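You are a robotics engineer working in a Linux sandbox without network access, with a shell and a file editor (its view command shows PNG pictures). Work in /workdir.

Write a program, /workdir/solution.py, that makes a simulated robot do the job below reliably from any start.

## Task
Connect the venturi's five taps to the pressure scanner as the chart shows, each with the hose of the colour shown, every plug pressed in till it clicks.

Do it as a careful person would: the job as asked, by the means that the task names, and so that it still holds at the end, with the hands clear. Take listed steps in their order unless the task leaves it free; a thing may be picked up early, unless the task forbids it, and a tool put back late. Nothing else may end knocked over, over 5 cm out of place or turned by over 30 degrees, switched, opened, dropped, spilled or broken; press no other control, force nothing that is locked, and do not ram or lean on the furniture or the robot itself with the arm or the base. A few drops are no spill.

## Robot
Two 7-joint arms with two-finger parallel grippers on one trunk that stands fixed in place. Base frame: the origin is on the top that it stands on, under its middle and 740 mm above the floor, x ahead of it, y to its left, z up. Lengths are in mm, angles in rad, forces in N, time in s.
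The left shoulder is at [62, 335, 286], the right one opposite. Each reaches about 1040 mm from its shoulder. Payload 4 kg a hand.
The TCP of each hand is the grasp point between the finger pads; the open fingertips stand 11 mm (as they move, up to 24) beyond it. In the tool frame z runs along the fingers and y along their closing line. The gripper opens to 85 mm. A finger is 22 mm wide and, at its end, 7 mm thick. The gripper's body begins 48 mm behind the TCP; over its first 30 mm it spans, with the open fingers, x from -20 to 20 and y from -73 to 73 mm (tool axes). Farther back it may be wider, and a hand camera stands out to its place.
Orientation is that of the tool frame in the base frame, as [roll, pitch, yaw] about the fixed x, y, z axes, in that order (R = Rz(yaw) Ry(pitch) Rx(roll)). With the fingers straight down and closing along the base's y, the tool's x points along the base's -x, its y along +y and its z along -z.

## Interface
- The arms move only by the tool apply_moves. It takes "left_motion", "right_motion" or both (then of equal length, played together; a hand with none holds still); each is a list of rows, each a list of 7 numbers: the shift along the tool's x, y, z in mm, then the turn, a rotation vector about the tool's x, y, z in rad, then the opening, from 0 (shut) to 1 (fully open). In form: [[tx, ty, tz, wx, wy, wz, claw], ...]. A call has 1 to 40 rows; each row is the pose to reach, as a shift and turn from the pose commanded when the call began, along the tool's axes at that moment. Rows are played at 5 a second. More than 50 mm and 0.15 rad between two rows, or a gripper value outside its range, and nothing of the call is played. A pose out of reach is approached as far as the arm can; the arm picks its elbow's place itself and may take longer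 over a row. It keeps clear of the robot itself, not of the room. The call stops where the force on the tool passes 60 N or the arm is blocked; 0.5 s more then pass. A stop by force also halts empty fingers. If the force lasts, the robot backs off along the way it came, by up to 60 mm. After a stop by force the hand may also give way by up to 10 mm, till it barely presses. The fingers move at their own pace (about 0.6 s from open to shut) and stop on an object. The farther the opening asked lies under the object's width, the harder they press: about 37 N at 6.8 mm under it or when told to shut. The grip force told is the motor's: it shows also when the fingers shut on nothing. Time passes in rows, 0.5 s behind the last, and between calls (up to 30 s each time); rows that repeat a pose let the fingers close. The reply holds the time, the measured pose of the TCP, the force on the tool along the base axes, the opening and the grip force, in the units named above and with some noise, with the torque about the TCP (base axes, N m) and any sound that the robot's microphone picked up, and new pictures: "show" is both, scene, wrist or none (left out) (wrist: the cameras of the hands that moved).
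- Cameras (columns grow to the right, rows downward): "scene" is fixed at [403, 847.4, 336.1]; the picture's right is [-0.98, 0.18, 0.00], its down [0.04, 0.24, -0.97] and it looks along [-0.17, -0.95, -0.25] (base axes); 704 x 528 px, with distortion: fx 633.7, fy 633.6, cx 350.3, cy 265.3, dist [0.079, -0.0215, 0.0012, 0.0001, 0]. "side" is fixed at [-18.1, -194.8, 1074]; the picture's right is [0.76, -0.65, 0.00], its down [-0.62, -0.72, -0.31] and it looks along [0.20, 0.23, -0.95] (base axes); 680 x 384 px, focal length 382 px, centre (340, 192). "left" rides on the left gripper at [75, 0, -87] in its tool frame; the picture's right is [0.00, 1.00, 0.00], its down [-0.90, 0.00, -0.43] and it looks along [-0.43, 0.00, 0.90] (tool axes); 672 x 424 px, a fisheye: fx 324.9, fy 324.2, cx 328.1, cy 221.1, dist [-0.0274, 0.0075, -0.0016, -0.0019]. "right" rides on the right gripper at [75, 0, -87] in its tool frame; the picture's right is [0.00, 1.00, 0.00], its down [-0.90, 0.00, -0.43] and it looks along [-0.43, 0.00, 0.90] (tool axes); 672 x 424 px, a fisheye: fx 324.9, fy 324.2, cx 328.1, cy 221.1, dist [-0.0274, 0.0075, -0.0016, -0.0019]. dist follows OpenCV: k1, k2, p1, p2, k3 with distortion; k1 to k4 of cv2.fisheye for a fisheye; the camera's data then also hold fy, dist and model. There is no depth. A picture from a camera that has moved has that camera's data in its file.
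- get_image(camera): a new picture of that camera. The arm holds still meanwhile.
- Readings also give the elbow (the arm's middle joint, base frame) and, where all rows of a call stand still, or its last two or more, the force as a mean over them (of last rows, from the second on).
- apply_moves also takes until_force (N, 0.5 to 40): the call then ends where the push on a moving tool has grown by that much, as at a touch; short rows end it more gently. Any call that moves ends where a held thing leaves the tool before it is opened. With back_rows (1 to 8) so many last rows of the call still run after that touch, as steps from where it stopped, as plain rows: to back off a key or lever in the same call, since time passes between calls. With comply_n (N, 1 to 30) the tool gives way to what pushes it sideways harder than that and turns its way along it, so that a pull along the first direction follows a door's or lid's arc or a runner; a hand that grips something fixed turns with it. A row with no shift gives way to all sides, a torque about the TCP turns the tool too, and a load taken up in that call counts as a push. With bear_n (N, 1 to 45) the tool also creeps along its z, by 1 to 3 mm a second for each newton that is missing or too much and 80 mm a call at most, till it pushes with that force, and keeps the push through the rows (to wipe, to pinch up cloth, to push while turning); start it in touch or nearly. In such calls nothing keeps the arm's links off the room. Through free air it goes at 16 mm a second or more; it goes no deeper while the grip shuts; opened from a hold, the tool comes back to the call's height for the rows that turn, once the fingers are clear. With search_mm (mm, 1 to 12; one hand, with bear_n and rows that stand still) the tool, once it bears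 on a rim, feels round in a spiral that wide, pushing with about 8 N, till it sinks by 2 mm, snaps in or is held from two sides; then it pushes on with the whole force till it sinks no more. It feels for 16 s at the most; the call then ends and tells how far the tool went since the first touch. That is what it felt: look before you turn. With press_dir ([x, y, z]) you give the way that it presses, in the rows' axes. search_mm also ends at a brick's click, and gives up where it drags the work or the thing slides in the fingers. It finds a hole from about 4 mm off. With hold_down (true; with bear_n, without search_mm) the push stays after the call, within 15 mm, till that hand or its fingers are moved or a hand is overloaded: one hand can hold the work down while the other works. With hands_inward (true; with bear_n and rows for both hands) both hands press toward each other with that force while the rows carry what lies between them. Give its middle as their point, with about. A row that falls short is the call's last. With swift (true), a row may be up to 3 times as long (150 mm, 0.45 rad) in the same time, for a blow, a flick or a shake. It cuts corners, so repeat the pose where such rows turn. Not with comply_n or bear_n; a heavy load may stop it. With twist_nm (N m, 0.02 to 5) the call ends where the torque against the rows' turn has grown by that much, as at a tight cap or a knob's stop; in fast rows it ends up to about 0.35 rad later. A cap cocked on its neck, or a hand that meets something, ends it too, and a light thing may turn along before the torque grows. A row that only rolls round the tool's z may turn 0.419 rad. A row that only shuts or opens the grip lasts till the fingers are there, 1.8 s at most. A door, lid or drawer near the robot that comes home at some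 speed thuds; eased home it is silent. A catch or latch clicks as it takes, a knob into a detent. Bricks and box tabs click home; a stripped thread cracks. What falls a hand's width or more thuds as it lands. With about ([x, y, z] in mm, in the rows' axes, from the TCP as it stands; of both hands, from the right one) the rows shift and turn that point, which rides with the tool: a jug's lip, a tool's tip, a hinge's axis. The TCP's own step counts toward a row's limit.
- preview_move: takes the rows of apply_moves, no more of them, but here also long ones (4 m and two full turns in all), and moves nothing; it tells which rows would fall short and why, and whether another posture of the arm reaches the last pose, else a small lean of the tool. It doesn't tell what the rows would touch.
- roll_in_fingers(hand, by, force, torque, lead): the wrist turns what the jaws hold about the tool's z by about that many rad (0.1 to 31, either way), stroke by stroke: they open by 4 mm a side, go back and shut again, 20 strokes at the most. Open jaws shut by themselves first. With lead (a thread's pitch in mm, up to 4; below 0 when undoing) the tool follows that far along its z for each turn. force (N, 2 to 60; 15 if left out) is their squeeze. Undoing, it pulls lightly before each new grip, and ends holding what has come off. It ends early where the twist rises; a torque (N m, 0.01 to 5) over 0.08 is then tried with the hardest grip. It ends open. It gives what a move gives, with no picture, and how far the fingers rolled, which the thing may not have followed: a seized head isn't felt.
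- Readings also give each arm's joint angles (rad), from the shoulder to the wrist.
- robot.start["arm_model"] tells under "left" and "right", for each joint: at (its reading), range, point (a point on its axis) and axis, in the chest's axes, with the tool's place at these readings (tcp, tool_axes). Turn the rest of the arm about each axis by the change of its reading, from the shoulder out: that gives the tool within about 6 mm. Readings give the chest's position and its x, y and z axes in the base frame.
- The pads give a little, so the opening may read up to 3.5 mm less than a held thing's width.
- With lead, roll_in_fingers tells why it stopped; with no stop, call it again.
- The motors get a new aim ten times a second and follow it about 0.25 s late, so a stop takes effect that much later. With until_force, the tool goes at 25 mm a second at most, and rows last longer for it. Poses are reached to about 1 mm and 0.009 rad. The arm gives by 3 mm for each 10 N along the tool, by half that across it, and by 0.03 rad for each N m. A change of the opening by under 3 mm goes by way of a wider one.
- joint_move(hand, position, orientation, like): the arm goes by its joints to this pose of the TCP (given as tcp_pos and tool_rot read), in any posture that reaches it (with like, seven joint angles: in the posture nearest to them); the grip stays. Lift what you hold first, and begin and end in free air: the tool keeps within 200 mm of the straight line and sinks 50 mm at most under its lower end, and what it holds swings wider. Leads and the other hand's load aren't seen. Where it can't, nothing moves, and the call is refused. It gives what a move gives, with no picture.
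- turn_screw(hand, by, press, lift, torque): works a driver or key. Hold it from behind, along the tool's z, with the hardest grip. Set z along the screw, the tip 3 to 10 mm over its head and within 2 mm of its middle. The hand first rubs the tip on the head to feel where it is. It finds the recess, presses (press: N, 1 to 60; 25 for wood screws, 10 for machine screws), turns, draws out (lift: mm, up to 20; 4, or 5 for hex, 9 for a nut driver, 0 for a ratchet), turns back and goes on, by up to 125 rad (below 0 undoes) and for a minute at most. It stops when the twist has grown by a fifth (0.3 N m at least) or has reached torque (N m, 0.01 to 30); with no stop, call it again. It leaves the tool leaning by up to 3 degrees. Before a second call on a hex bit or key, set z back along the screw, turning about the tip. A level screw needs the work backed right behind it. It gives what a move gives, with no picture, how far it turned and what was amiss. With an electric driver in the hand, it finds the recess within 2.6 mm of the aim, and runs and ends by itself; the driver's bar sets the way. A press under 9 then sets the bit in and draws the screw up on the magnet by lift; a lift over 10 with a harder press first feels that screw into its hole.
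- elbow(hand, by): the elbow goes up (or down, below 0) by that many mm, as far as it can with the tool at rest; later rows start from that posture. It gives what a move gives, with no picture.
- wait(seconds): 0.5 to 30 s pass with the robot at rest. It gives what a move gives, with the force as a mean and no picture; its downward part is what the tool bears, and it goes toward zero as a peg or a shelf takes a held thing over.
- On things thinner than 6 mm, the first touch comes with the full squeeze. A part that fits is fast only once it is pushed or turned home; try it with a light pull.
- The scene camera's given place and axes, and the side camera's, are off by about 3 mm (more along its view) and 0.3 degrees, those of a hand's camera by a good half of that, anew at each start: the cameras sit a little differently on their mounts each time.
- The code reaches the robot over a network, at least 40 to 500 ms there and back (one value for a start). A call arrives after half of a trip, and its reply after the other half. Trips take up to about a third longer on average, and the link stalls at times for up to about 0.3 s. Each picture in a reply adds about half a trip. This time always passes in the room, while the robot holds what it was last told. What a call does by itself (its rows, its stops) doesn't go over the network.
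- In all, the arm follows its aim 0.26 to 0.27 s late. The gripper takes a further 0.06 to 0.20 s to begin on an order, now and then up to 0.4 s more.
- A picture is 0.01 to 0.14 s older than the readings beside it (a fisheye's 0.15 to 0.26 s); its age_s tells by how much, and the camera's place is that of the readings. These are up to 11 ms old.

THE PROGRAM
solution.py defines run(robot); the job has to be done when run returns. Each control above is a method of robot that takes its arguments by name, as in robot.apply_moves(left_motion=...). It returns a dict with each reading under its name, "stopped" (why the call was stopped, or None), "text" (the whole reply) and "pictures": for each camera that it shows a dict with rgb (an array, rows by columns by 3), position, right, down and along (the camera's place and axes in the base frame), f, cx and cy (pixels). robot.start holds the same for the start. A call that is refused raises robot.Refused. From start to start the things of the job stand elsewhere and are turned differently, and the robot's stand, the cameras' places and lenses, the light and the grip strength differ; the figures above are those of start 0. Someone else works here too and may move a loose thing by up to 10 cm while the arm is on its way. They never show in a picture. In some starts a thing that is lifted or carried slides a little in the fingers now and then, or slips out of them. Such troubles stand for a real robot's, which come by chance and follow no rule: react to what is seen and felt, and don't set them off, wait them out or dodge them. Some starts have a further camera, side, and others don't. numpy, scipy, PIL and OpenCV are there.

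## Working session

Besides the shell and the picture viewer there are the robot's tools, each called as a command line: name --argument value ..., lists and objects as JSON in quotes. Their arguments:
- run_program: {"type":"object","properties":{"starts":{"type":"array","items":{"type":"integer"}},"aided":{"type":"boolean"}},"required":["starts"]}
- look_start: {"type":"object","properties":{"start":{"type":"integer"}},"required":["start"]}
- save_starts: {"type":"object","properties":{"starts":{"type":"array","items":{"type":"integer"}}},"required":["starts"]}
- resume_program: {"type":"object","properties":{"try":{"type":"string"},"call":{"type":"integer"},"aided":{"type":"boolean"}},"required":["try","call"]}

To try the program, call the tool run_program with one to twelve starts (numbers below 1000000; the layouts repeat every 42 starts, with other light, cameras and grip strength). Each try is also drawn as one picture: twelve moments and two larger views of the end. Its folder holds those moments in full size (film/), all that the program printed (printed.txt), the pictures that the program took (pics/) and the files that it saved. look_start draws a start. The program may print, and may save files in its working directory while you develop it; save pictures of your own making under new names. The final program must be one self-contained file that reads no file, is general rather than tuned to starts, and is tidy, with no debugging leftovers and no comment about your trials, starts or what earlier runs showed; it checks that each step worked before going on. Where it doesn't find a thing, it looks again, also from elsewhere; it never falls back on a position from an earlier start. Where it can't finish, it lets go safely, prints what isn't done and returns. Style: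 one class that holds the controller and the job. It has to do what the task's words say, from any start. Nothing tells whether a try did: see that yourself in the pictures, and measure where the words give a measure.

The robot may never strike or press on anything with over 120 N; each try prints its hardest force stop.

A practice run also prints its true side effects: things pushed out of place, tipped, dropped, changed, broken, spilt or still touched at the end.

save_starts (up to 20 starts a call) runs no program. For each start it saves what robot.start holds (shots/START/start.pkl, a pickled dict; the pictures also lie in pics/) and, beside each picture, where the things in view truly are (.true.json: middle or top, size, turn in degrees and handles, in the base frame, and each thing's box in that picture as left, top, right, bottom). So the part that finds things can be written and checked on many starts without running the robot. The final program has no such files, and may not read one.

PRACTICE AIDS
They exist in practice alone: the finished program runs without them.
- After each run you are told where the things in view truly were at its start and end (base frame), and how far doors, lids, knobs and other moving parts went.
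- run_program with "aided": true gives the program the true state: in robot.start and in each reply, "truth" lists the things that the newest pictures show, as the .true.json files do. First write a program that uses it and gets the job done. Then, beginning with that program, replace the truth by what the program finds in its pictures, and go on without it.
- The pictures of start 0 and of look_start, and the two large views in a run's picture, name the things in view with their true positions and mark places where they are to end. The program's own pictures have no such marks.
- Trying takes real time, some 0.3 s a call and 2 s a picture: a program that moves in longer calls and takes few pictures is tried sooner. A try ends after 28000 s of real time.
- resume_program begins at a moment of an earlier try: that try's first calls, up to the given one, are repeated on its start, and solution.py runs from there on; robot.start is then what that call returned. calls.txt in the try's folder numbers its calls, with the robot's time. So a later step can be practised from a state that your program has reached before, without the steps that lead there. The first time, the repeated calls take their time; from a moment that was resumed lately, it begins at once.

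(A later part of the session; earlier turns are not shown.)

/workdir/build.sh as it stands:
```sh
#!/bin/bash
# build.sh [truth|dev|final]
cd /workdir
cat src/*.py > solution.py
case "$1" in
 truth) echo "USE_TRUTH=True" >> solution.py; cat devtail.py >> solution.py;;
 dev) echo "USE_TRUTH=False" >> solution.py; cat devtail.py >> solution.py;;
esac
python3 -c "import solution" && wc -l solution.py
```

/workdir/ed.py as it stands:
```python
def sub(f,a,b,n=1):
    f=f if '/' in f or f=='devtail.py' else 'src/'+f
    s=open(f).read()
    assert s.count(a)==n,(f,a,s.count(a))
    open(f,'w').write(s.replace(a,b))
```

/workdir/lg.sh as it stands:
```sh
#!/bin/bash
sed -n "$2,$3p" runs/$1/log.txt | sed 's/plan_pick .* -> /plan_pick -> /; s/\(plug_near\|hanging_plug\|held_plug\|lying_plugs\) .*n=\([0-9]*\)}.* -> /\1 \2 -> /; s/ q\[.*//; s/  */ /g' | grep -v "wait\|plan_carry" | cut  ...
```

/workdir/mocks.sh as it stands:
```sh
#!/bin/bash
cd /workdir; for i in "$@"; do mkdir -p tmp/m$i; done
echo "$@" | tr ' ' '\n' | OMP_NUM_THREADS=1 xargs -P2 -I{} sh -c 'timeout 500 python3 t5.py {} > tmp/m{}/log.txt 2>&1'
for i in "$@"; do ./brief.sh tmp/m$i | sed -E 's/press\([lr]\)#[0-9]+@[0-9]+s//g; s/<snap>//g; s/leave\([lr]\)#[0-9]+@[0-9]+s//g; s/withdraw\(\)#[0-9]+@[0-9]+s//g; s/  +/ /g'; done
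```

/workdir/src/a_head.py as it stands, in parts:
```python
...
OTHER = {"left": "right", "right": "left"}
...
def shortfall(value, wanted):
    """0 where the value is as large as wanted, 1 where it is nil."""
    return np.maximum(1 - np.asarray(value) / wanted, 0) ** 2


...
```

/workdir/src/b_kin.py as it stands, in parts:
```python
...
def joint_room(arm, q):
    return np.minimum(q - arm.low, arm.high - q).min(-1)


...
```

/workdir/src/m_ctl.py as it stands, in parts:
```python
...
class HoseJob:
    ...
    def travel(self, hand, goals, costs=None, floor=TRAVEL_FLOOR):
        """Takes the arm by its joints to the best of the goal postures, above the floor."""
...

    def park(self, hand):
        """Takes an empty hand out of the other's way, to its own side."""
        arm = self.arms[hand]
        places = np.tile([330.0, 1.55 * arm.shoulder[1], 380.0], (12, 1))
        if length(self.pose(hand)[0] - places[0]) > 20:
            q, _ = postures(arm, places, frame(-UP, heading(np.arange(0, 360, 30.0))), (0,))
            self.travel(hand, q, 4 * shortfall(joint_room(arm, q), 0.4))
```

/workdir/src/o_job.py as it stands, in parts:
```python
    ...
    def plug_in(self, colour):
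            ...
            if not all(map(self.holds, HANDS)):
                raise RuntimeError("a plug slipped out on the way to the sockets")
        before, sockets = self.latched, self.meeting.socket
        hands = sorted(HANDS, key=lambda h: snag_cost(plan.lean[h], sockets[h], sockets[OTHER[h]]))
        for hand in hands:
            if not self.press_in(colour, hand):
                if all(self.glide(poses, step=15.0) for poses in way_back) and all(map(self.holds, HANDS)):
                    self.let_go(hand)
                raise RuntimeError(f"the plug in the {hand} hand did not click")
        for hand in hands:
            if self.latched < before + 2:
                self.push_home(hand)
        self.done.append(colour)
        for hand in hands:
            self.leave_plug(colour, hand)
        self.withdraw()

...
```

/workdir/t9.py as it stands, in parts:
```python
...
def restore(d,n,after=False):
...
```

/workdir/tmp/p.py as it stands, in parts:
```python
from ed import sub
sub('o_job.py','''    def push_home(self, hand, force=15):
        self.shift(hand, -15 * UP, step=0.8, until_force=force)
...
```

View /workdir/tmp/a.png

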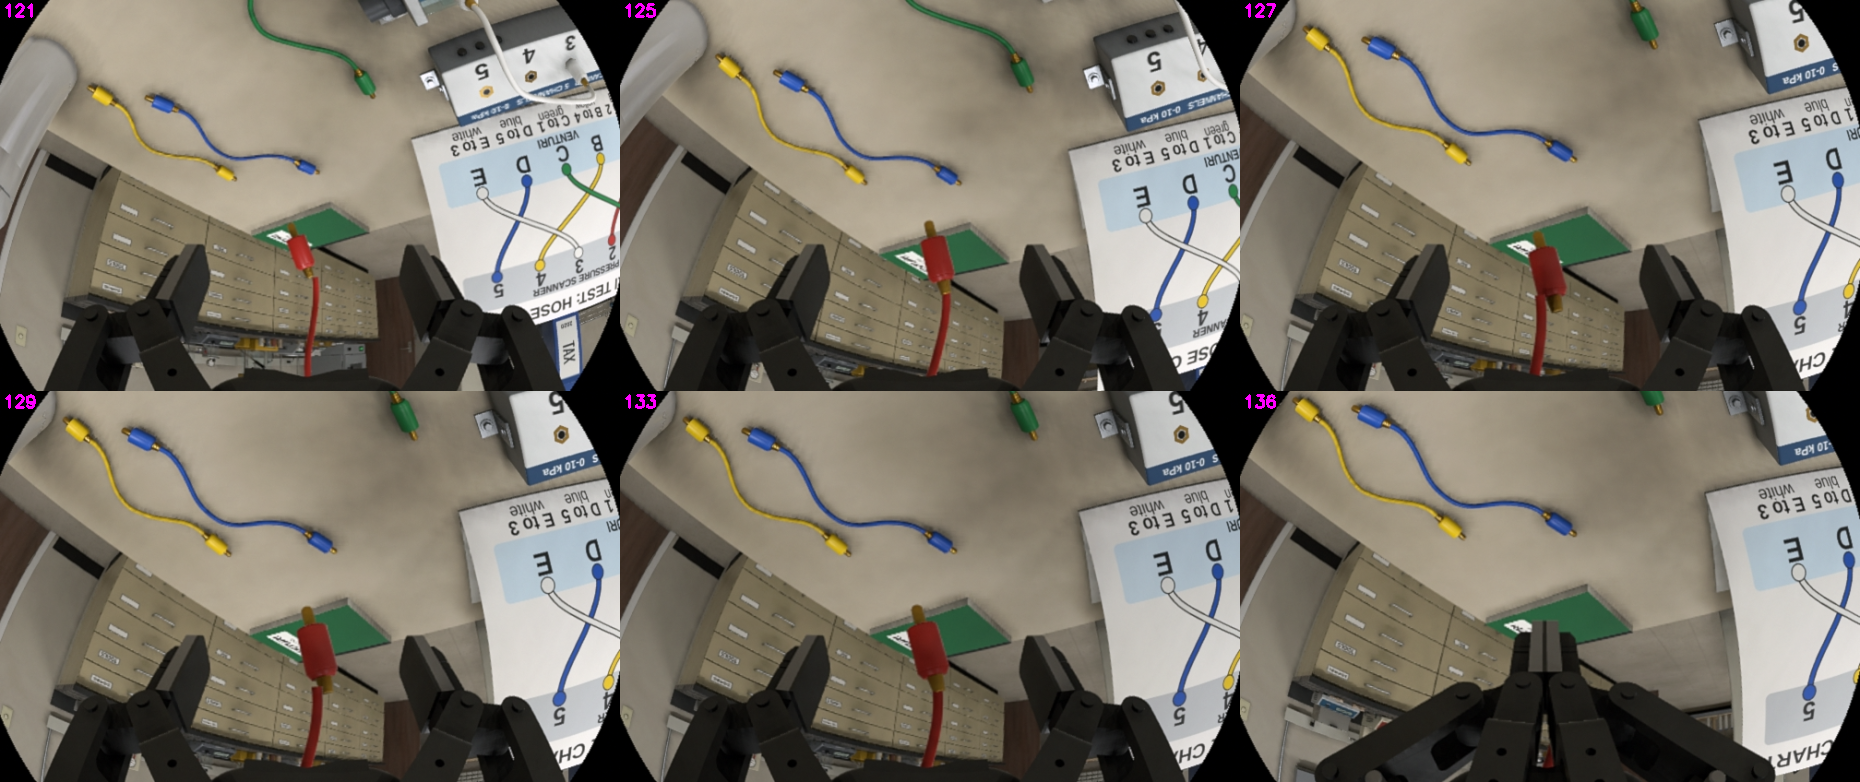

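```bash
cd /workdir && python3 - <<'E'
import re,glob
rows=[]
for f in sorted(glob.glob('/workdir/runs/0*_start*/log.txt')):
    if int(f.split('/')[3][:3])<17: continue
    L=open(f).read().split('\n')
    for i,l in enumerate(L):
        if l.startswith('>> take_other_end'):
            seg=[]
            for m in L[i+1:]:
                if m.startswith('>> '): break
                seg.append(m)
            pm=[m for m in seg if 'plan_meeting' in m]
            if not pm: continue
            x=float(re.search(r'centre=\[\s*(\S+)',pm[0]).group(1))
            if abs(x)>25:
                hp=[m for m in seg if 'held_plug' in m]
                rows.append((round(abs(x)),round(x),f.split('/')[3],pm[0].split('[')[1].split()[0],len(pm),[m[9:] for m in seg if m.startswith('Setback')],hp[0].split('-> ')[1][:70] if hp else ''))
for r in sorted(rows): print(*r[1:])
E
./lg.sh 037_start255 52 97 | grep -v joint
```

```text
 = hanging_plug 52 -> {centre=[403.14 -69.7 160.02] axis=[-0.18 -0.32 -0.93] score=0.85} (0.3s)
 = hanging_plug 54 -> {centre=[403.18 -69.16 159.68] axis=[-0.18 -0.32 -0.93] score=0.85} (0.3s)
#55 134s apply l [439.1 -38.9 362.1] F[-0. 0. -1.] w4.6 
 = hanging_plug 56 -> {centre=[401.11 -93.06 181.05] axis=[-0.17 -0.35 -0.92] score=0.89} (0.1s)
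#57 136s apply r [ 417.4 -142.9 214.2] F[-1. -0. 0.] w85.3 
 = hanging_plug 58 -> {centre=[401.23 -94.8 181.55] axis=[-0.18 -0.34 -0.92] score=0.88} (0.1s)
#59 138s apply r [ 403.2 -101. 201.6] F[-0. -1. -1.] w85.3 
 = hanging_plug 60 -> {centre=[398.14 -89.18 178.96] axis=[-0.23 -0.32 -0.92] score=0.89} (0.1s)
 = hanging_plug 62 -> {centre=[401.02 -89.4 179.36] axis=[-0.2 -0.32 -0.93] score=0.88} (0.1s)
 = hanging_plug 64 -> {centre=[400.72 -88.46 179.5 ] axis=[-0.21 -0.31 -0.93] score=0.89} (0.1s)
#65 143s apply r [403.7 -94.4 199.1] F[1. 0. 1.] w85.3 
#66 145s apply r [403.8 -94.6 199.2] F[-0. 0. 0.] w17.2 
 = held_plug 67 -> {centre=[ 3.8 1.91 23.91] axis=[0.67 0.15 0.73] score=0.67} (0.2s)
>> plug_in [red]
>> let_go [left]
#68 148s apply l [455.1 -13.1 330.7] F[1. 0. 1.] w4.6 r [404.3 -95.8 299. ] F[ 0. 1. -1.] w17.2 
#69 150s apply l [455. -13.2 329.9] F[ 0. -0. 1.] w85.1 
#70 151s apply l [479.4 29.9 381.9] F[-0. 1. -0.] w85.1 
>> take_other_end [red right]
 = held_plug 71 -> {centre=[ 3.13 1.17 25.88] axis=[0.69 0.21 0.7 ] score=0.79} (0.2s)
 = plan_meeting [red right {centre=[ 3.13 1.17 25.88] axis=[0.69 0.21 0.7 ] score=0.79} {centre=[-95. 0. 170.6] axis=[0. 0. 1.]}] -> {cost=2.18 socket={right:[254.71 319.95 50.49] left:[374.9 265.04 4
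 = hanging_plug 81 -> {centre=[274.93 -82.19 222.39] axis=[ 0.43 -0.25 -0.87] score=0.97} (0.3s)
 = hanging_plug 83 -> {centre=[275.04 -82.25 222.43] axis=[ 0.43 -0.25 -0.87] score=0.96} (0.3s)
#84 187s apply r [231.4 22.2 308.2] F[ 0. -0. 0.] w16.9 
 = hanging_plug 85 -> {centre=[299.37 -38.78 178.74] axis=[ 0.45 -0.22 -0.86] score=0.96} (0.2s)
#86 190s apply l [334.9 -2.1 211.9] F[-0. 0. 0.] w85.1 
 = hanging_plug 87 -> {centre=[299.08 -39.54 179.02] axis=[ 0.43 -0.24 -0.87] score=0.93} (0.1s)
#88 192s apply l [299. -30.9 197.6] F[-0. 1. -0.] w85.1 
 = hanging_plug 89 -> {centre=[293.33 -44.82 181.28] axis=[ 0.39 -0.32 -0.87] score=0.93} (0.1s)Traceback (most recent call last):
  File "<stdin>", line 14, in <module>
AttributeError: 'NoneType' object has no attribute 'group'
```

```bash
cd /workdir && cat > e33.py <<'E'
import re,glob,numpy as np
rows=[];allr=[]
vec=lambda s:np.array([float(x) for x in s.split()])
for f in sorted(glob.glob('/workdir/runs/0*_start*/log.txt')):
    if int(f.split('/')[3][:3])<17: continue
    L=open(f).read().split('\n')
    for i,l in enumerate(L):
        if l.startswith('>> take_other_end'):
            seg=[]
            for m in L[i+1:]:
                if m.startswith('>> '): break
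                seg.append(m)
            pm=[m for m in seg if 'plan_meeting' in m]
            if not pm: continue
            g=re.search(r'centre=\[\s*(\S+)',pm[0])
            x=float(g.group(1)) if g else None
            tube=any(re.search(r' w[2-8]\.\d',m) for m in L[i-2:i])
            hp=[m for m in seg if 'hanging_plug' in m and 'None' not in m]
            y=[re.search(r'yaw=([\d.]+)',m) for m in pm]; y=[float(k.group(1)) for k in y if k]
            if not hp or not y: continue
            P=[(int(re.search(r' (\d+)\] ->',m).group(1)),*map(vec,re.search(r'-> \{centre=\[([^\]]*)\] axis=\[([^\]]*)\]',m).groups())) for m in hp]
            a=[p for p in P if p[0]==25]; b=[p for p in P if p[0]==15]
            if not a: continue
            h=np.array([np.cos(np.radians(y[-1])),np.sin(np.radians(y[-1])),0]); s=np.array([-h[1],h[0],0])
            push=float((a[-1][1]-b[-1][1])@h) if b else 99
            held=[m for m in seg if 'held_plug' in m]; held=held[0 if tube else 1].split('-> ')[1][8:58] if len(held)>(0 if tube else 1) else ''
            allr.append((round(float(a[-1][2]@h),2),round(float(a[-1][2]@s),2),round(push),tube,x and round(x),f.split('/')[3],len(pm),[m[9:29] for m in seg if m.startswith('Setback')],held))
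print(len(allr))
for r in sorted(allr,key=lambda r:r[0]):
    if r[3] or r[0]>0.15 or r[2]>3: print(*r)
E
python3 e33.py
```

```text
554
-0.27 -0.03 5 False 0 037_start115 1 [] [ 4.1   0.21 20.49] axis=[0.6  0.01 0.8 ] score=0.
-0.25 0.16 5 False 95 018_start42 1 [] [ 4.98 -0.04 21.12] axis=[0.61 0.   0.8 ] score=0.
-0.25 0.16 4 False 95 018_start57 1 [] [ 5.61  0.17 21.21] axis=[ 0.59 -0.    0.8 ] score
-0.24 0.16 4 False 2 027_start168 1 [] [ 6.21  0.87 23.7 ] axis=[0.55 0.1  0.83] score=0.
-0.24 0.15 4 False 1 035_start81 1 [] [ 4.92 -0.17 22.09] axis=[ 0.6  -0.02  0.8 ] score
-0.23 0.01 99 False -95 018_start54 1 ['the hanging plug was'] 
-0.19 0.11 1 True 37 031_start29 1 [] [ 4.46 -2.7  20.73] axis=[ 0.62 -0.02  0.79] score
0.03 -0.03 0 True 82 020_start55 1 [] [ 4.99 -0.04 20.07] axis=[0.61 0.02 0.79] score=0.
0.03 0.46 -1 True -74 027_start191 2 [] [ 4.84  0.21 20.91] axis=[ 0.58 -0.01  0.82] score
0.03 0.23 0 True 36 037_start113 1 [] [ 6.22  0.66 21.21] axis=[0.6  0.01 0.8 ] score=0.
0.09 -0.41 -1 True -76 018_start44 2 [] [ 5.9   0.08 20.99] axis=[0.6  0.04 0.8 ] score=0.
0.09 0.23 -1 True 36 035_start71 1 [] [ 5.04  0.08 21.56] axis=[0.61 0.02 0.79] score=0.
0.09 0.37 -3 True 47 037_start212 2 [] [ 6.19  0.58 22.58] axis=[ 0.57 -0.05  0.82] score
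0.11 -0.41 1 True -67 037_start219 2 [] [-0.46  0.17 24.09] axis=[0.59 0.06 0.81] score=0.
0.11 -0.48 6 False 3 037_start255 1 [] [ 6.21  0.54 30.23] axis=[0.5  0.01 0.87] score=0.
0.11 0.38 -1 True -67 037_start275 2 [] [ 5.51  0.01 21.78] axis=[ 0.63 -0.03  0.78] score
0.12 -0.43 -1 True -73 022_start86 2 [] [ 5.35  0.09 21.12] axis=[0.62 0.02 0.78] score=0.
0.13 -0.4 -1 True -64 027_start177 2 [] [ 2.11  0.49 24.01] axis=[0.61 0.03 0.79] score=0.
0.14 -0.34 -1 True 45 026_start129 2 [] [ 5.64  0.25 21.94] axis=[0.64 0.05 0.77] score=0.
0.16 0.2 -1 False -95 018_start27 1 [] [ 5.07 -0.27 20.87] axis=[ 0.66 -0.03  0.75] score
0.16 -0.52 21 False -95 020_start45 1 [] [ 7.04  0.71 11.71] axis=[ 0.64 -0.01  0.77] score
0.16 0.18 -1 False -95 020_start53 1 [] [ 3.08 -0.16 21.81] axis=[ 0.67 -0.    0.74] score
0.16 -0.2 -1 False -95 022_start88 1 [] [ 3.97  0.24 21.01] axis=[ 0.63 -0.    0.78] score
0.16 -0.19 0 False -95 022_start90 1 [] [ 4.82 -0.22 18.69] axis=[0.66 0.01 0.75] score=0.
0.16 -0.2 -2 False 0 035_start78 1 [] [ 5.04 -0.35 18.9 ] axis=[0.64 0.01 0.77] score=0.
0.16 0.18 0 False 2 035_start78 1 [] [ 4.08  0.2  22.02] axis=[ 0.69 -0.03  0.72] score
0.16 0.2 -1 False -1 035_start79 1 [] [ 4.27  0.32 19.94] axis=[0.65 0.   0.76] score=0.
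0.16 -0.45 15 False 5 037_start213 1 [] [-2.47  0.3  17.88] axis=[0.53 0.02 0.85] score=0.
0.16 -0.18 0 False -1 037_start222 1 [] [ 4.87  0.61 23.13] axis=[0.67 0.05 0.74] score=0.
0.17 -0.16 1 False -95 020_start45 1 [] [ 5.33  0.7  22.44] axis=[0.68 0.02 0.73] score=0.
0.17 0.23 0 False -95 020_start52 1 [] [ 6.22 -0.2  21.23] axis=[ 0.69 -0.03  0.72] score
0.17 -0.2 -1 False -95 020_start56 1 [] [ 5.11  0.16 21.66] axis=[0.67 0.03 0.75] score=0.
0.17 0.2 0 False -95 022_start100 1 [] [ 5.55  0.29 20.77] axis=[ 0.68 -0.01  0.74] score
0.17 0.16 0 False -95 022_start101 1 [] [ 5.37  0.55 20.64] axis=[ 0.69 -0.    0.72] score
0.17 0.35 0 True -81 022_start96 2 [] [ 6.44 -0.44 23.35] axis=[ 0.69 -0.04  0.72] score
0.17 0.14 0 False -95 022_start96 1 [] [ 5.04  0.16 20.05] axis=[0.69 0.02 0.73] score=0.
0.17 0.52 2 False 5 037_start275 2 [] [ 5.27 -0.11 22.16] axis=[ 0.67 -0.04  0.74] score
0.18 0.19 -2 False None 017_start16 1 [] [ 4.75 -0.35 22.32] axis=[ 0.65 -0.03  0.76] score
0.18 0.16 -1 False None 017_start17 1 [] [ 5.24  0.25 19.76] axis=[0.69 0.02 0.73] score=0.
0.18 0.18 -2 False None 017_start20 1 [] [ 4.65  0.05 20.58] axis=[0.66 0.02 0.75] score=0.
0.18 -0.51 24 False -95 020_start45 1 [] [ 5.27  0.75 13.17] axis=[ 0.61 -0.01  0.79] score
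0.18 0.58 0 False -95 022_start96 1 [] [ 6.16  0.13 22.66] axis=[ 0.68 -0.    0.74] score
0.18 0.35 2 True 45 027_start180 2 [] [ 3.93  0.21 21.15] axis=[ 0.69 -0.03  0.72] score
0.18 -0.43 18 False 5 037_start213 1 [] [-1.76  0.34 19.22] axis=[0.53 0.02 0.85] score=0.
0.19 -0.22 -1 False -95 018_start7 1 [] [ 5.42 -0.38 19.81] axis=[0.67 0.03 0.74] score=0.
0.19 0.17 -1 False -95 018_start9 1 [] [ 4.42  0.62 23.35] axis=[0.69 0.04 0.73] score=0.
0.19 -0.34 -1 True -81 022_start87 2 [] [ 6.33  0.7  20.47] axis=[0.68 0.   0.73] score=0.
0.19 -0.12 -1 False 95 022_start90 1 [] [ 4.06 -0.16 19.74] axis=[0.68 0.02 0.73] score=0.
0.19 -0.31 5 True 45 024_start87 2 [] [ 1.99  1.3  26.7 ] axis=[0.64 0.13 0.76] score=0.
0.19 -0.16 1 False -1 027_start176 1 [] [ 3.96  0.28 21.18] axis=[0.72 0.   0.69] score=0.
0.19 0.57 1 False 4 027_start180 1 [] [ 0.91 -0.33 21.87] axis=[ 0.62 -0.01  0.78] score
0.19 -0.2 1 False -1 027_start194 1 [] [ 4.77 -0.05 20.51] axis=[ 0.7  -0.01  0.72] score
0.2 -0.21 7 False None 017_start23 1 [] [ 5.96  0.02 21.99] axis=[0.64 0.03 0.77] score=0.
0.2 -0.22 -1 False -95 018_start65 1 [] [ 4.97  0.06 21.39] axis=[0.69 0.03 0.72] score=0.
0.2 -0.34 0 True -81 020_start45 2 [] [ 3.4   0.95 23.38] axis=[0.71 0.05 0.71] score=0.
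0.2 -0.53 19 False -95 020_start45 1 [] [-0.63  0.57 15.19] axis=[0.56 0.01 0.83] score=0.
0.2 -0.12 -1 False 0 026_start132 1 [] [ 4.29 -0.02 19.6 ] axis=[ 0.69 -0.03  0.72] score
0.2 0.17 -1 False 0 027_start176 1 [] [ 5.86  0.13 22.24] axis=[ 0.71 -0.02  0.71] score
0.2 -0.16 0 False -1 029_start29 1 [] [ 4.63 -2.66 20.79] axis=[ 0.73 -0.02  0.68] score
0.2 -0.18 0 False 5 037_start212 1 [] [ 4.32  0.02 21.34] axis=[0.73 0.03 0.69] score=0.
0.2 -0.38 -1 True -67 037_start275 2 ['the fingers missed t'] [ 5.73  2.76 37.11] axis=[0.5  0.11 0.86] score=0.
0.21 -0.47 0 False -95 020_start55 2 [] [ 5.02  0.37 19.02] axis=[0.67 0.02 0.74] score=0.
0.21 -0.16 0 False 0 026_start132 1 [] [ 4.57  0.02 21.22] axis=[0.74 0.02 0.67] score=0.
0.21 0.15 0 False 0.0 026_start143 1 [] [ 4.66 -0.23 20.95] axis=[ 0.7  -0.03  0.71] score
0.21 -0.15 0 False -1 026_start150 1 [] [ 4.37  0.17 21.81] axis=[0.73 0.02 0.69] score=0.
0.21 -0.16 0 False -1 035_start71 1 [] [ 4.42  0.25 21.87] axis=[0.72 0.03 0.69] score=0.
0.21 -0.15 0 False -1 037_start113 1 [] [ 6.13  0.08 20.44] axis=[0.71 0.03 0.7 ] score=0.
0.22 -0.2 -1 False None 017_start18 1 [] [ 4.08 -0.42 21.11] axis=[ 0.7  -0.    0.72] score
0.22 -0.47 26 False -95 020_start45 1 [] [-5.61  0.63 10.8 ] axis=[ 0.52 -0.    0.85] score
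0.22 -0.16 0 False -95 022_start90 1 [] [ 4.14 -0.23 21.89] axis=[ 0.73 -0.01  0.69] score
0.22 -0.14 0 False 0 027_start180 1 [] [ 5.05  0.2  21.29] axis=[ 0.72 -0.03  0.69] score
0.22 0.23 0 False -1 027_start195 1 [] [ 6.22  0.   21.61] axis=[ 0.69 -0.02  0.73] score
0.23 -0.14 0 False -95 018_start27 1 [] [ 4.25 -0.19 21.45] axis=[0.71 0.   0.7 ] score=0.
0.23 -0.39 5 True -73 018_start65 1 ['the fingers missed t'] 1s)
0.23 0.18 -2 False -95 018_start65 1 [] [ 3.35 -0.01 20.93] axis=[ 0.7  -0.02  0.71] score
0.23 0.15 99 False -95 022_start88 2 ['the hand did not get'] 
0.23 -0.12 0 False 5 035_start76 1 [] [ 3.49 -0.09 20.25] axis=[0.73 0.01 0.69] score=0.
0.23 -0.17 0 False 1 035_start81 1 [] [ 6.42 -0.05 20.37] axis=[0.7  0.03 0.71] score=0.
0.23 -0.15 0 False 0 037_start264 1 [] [ 4.78  0.39 21.82] axis=[0.75 0.   0.66] score=0.
0.24 -0.11 -1 False None 017_start24 1 [] [ 3.06  0.29 19.49] axis=[ 0.71 -0.02  0.7 ] score
0.24 0.15 0 False 0 027_start176 1 [] [ 5.46 -0.02 22.91] axis=[ 0.72 -0.05  0.69] score
0.24 0.33 20 True -67 037_start233 1 ['the fingers missed t'] 1s)
0.25 -0.13 0 False None 017_start25 1 [] [ 4.82  0.21 21.7 ] axis=[0.73 0.02 0.68] score=0.
0.25 -0.35 16 True -73 018_start65 2 ['the fingers missed t'] 1s)
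0.25 0.13 -1 False -95 018_start8 1 [] [ 4.46 -0.36 22.12] axis=[ 0.72 -0.01  0.69] score
0.25 -0.11 -1 False 95 020_start53 1 [] [ 4.38 -0.38 23.47] axis=[ 0.72 -0.04  0.69] score
0.25 0.13 -1 False 1 026_start143 1 [] [ 4.88 -0.07 21.55] axis=[ 0.72 -0.02  0.7 ] score
0.25 0.14 0 False 0 035_start70 1 [] [ 4.49 -0.03 21.99] axis=[ 0.72 -0.01  0.69] score
0.26 0.14 0 False None 017_start19 1 [] [ 4.29 -0.12 21.08] axis=[0.71 0.01 0.7 ] score=0.
0.26 -0.11 0 False 1 035_start72 1 [] [ 4.13  1.6  22.09] axis=[0.73 0.04 0.68] score=0.
0.27 0.13 0 False 95 018_start42 1 [] [ 4.22  0.32 21.25] axis=[0.72 0.02 0.69] score=0.
0.27 -0.3 0 False 4 035_start78 1 [] [ 4.74 -0.27 20.96] axis=[0.71 0.03 0.7 ] score=0.
0.27 -0.27 8 True -37 037_start213 1 [] [ 4.74  0.76 25.34] axis=[0.69 0.08 0.72] score=0.
0.27 -0.28 6 True -37 037_start255 1 [] [ 3.8   1.91 23.91] axis=[0.67 0.15 0.73] score=0.
0.29 0.09 -1 False None 017_start17 1 [] [ 4.92  0.03 22.19] axis=[0.74 0.03 0.67] score=0.
0.3 0.14 -1 False None 017_start0 1 [] [ 4.72  0.13 21.4 ] axis=[ 0.72 -0.01  0.7 ] score
0.3 0.26 10 True None 017_start23 1 [] [18.45 -2.79  6.8 ] axis=[ 0.78 -0.21  0.59] score
0.3 0.14 0 False -1 027_start168 1 [] [ 5.66  0.24 20.12] axis=[0.72 0.   0.7 ] score=0.
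0.31 0.22 3 False 3 035_start73 1 [] [ 5.04  0.51 20.4 ] axis=[ 0.69 -0.01  0.72] score
0.34 -0.11 0 False None 017_start15 1 [] [ 3.8  -0.03 20.68] axis=[ 0.72 -0.03  0.69] score
0.38 0.23 23 True None 017_start23 1 ['the fingers missed t'] 1s)
```

```bash
cd /workdir && python3 - <<'E'
from ed import sub
sub('m_ctl.py', '''    def park(self, hand):
        """Takes an empty hand out of the other's way, to its own side."""
        arm = self.arms[hand]
''','''    def step_aside(self, hand):
        arm = self.arms[hand]
''')
sub('m_ctl.py', '''            self.travel(hand, q, 4 * shortfall(joint_room(arm, q), 0.4))
''','''            self.travel(hand, q, 4 * shortfall(joint_room(arm, q), 0.4))

    def park(self, hand):
        """Takes an empty hand out of the other's way, to its own side. If its way is barred, the other goes first."""
        try:
            self.step_aside(hand)
        except RuntimeError:
            if self.held[OTHER[hand]]:
                raise
            self.step_aside(OTHER[hand])
            self.step_aside(hand)
''')
sub('o_job.py', '''f"the plug in the {hand} hand did not click"''','''f"the plug in the {hand} hand could not be pressed home"''')
E
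./build.sh dev; cat > e34.py <<'E'
from t9 import *
j,m=restore('037_start275',382); t=time.time(); j.park('right'); print(time.time()-t)
E
python3 e34.py | cut -c1-120; ./mocks.sh 13 | tail -1 | cut -c1-300
```

```text
1718 solution.py
#383 931s joint l [452.7 292.1 325.1] F[ 0. -0.  0.] w85.4 q[ 0.23  0.39 -0.01  1.36  0.19  1.66  0.58]   
#384 934s joint l [330.  511.5 380. ] F[ 0. -0.  0.] w85.4 q[-0.59  0.03  0.    1.6   0.    1.52  0.6 ]   
#385 936s joint r [ 394.4 -113.4  285.3] F[-0. -1.  1.] w85.0 q[ 0.9   0.33 -0.12  1.7   0.59  1.37  0.99]   
#386 938s joint r [ 413.2 -345.4  325.2] F[-0. -1.  1.] w85.0 q[ 0.15  0.18 -0.06  1.65  0.29  1.44  1.05]   
#387 941s joint r [ 330.  -511.5  380. ] F[-0. -1.  1.] w85.0 q[-0.59  0.03  0.    1.6  -0.    1.52  1.12]   
28.386550188064575
 pick(green)#251@169s take(l)#267@180s c=0.43 plug(g)#282@191s let(l)#282@191s take(r)#287@191s c=1.68 plug(g)#304@208s check()#322@208s plugged()#322@208s !!All five hoses are connected.
```

```bash
cd /workdir && ./build.sh final && awk 'length>120' solution.py; python3 -c "import solution; print(solution.run)"; cp solution.py old/final038.py; rm -rf old/src038; cp -r src old/src038; grep -n "#" solution.py | grep -v "# ------" | cut -c1-170; python3 -c "print([n%42 for n in (1000,2021,31422,271835,123456,500001,777777,90026,4226,155)])"
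```

```text
1634 solution.py
<function run at 0x7f041a4a16c0>
227:AIM_AXES = frame([-0.26, 0.0, 0.966], [0.0, 1.0, 0.0])  # through the middle of what the fingers leave free
425:# A plug is a Record with the centre of its coloured body and its axis, which points to its tip.
426:# A grip is the same, in the tool's frame.
429:PICK_SLANT, AIR_SLANT, SAG = 42, 36, 4  # degrees between the fingers and the plug
432:NEAR_END = 70.0  # held no farther than this from one plug, the hose lets the other hang within reach
537:# Half of a plug's outline. Columns: along the axis, aside, toward the camera (if the rear face shows, if the front
538:# face shows), rounding, outward aside, outward along, and whether the inside is brass.
551:BENCH_GLOW = np.float32([1.025, 1.0, 0.95])  # the tint that the bench throws on what is held above it
552:WHITE_BLOOM = 0.65  # pixels
789:WRIST_BEND = 0.25  # a move by the joints must not end with the wrist straighter than this
806:        self.boxes = [chart_box(np.array([380.0, 200.0, 0.0]), 0.0, 400)]  # the back of the bench, till it is seen
[34, 5, 6, 11, 18, 33, 21, 20, 26, 29]
```

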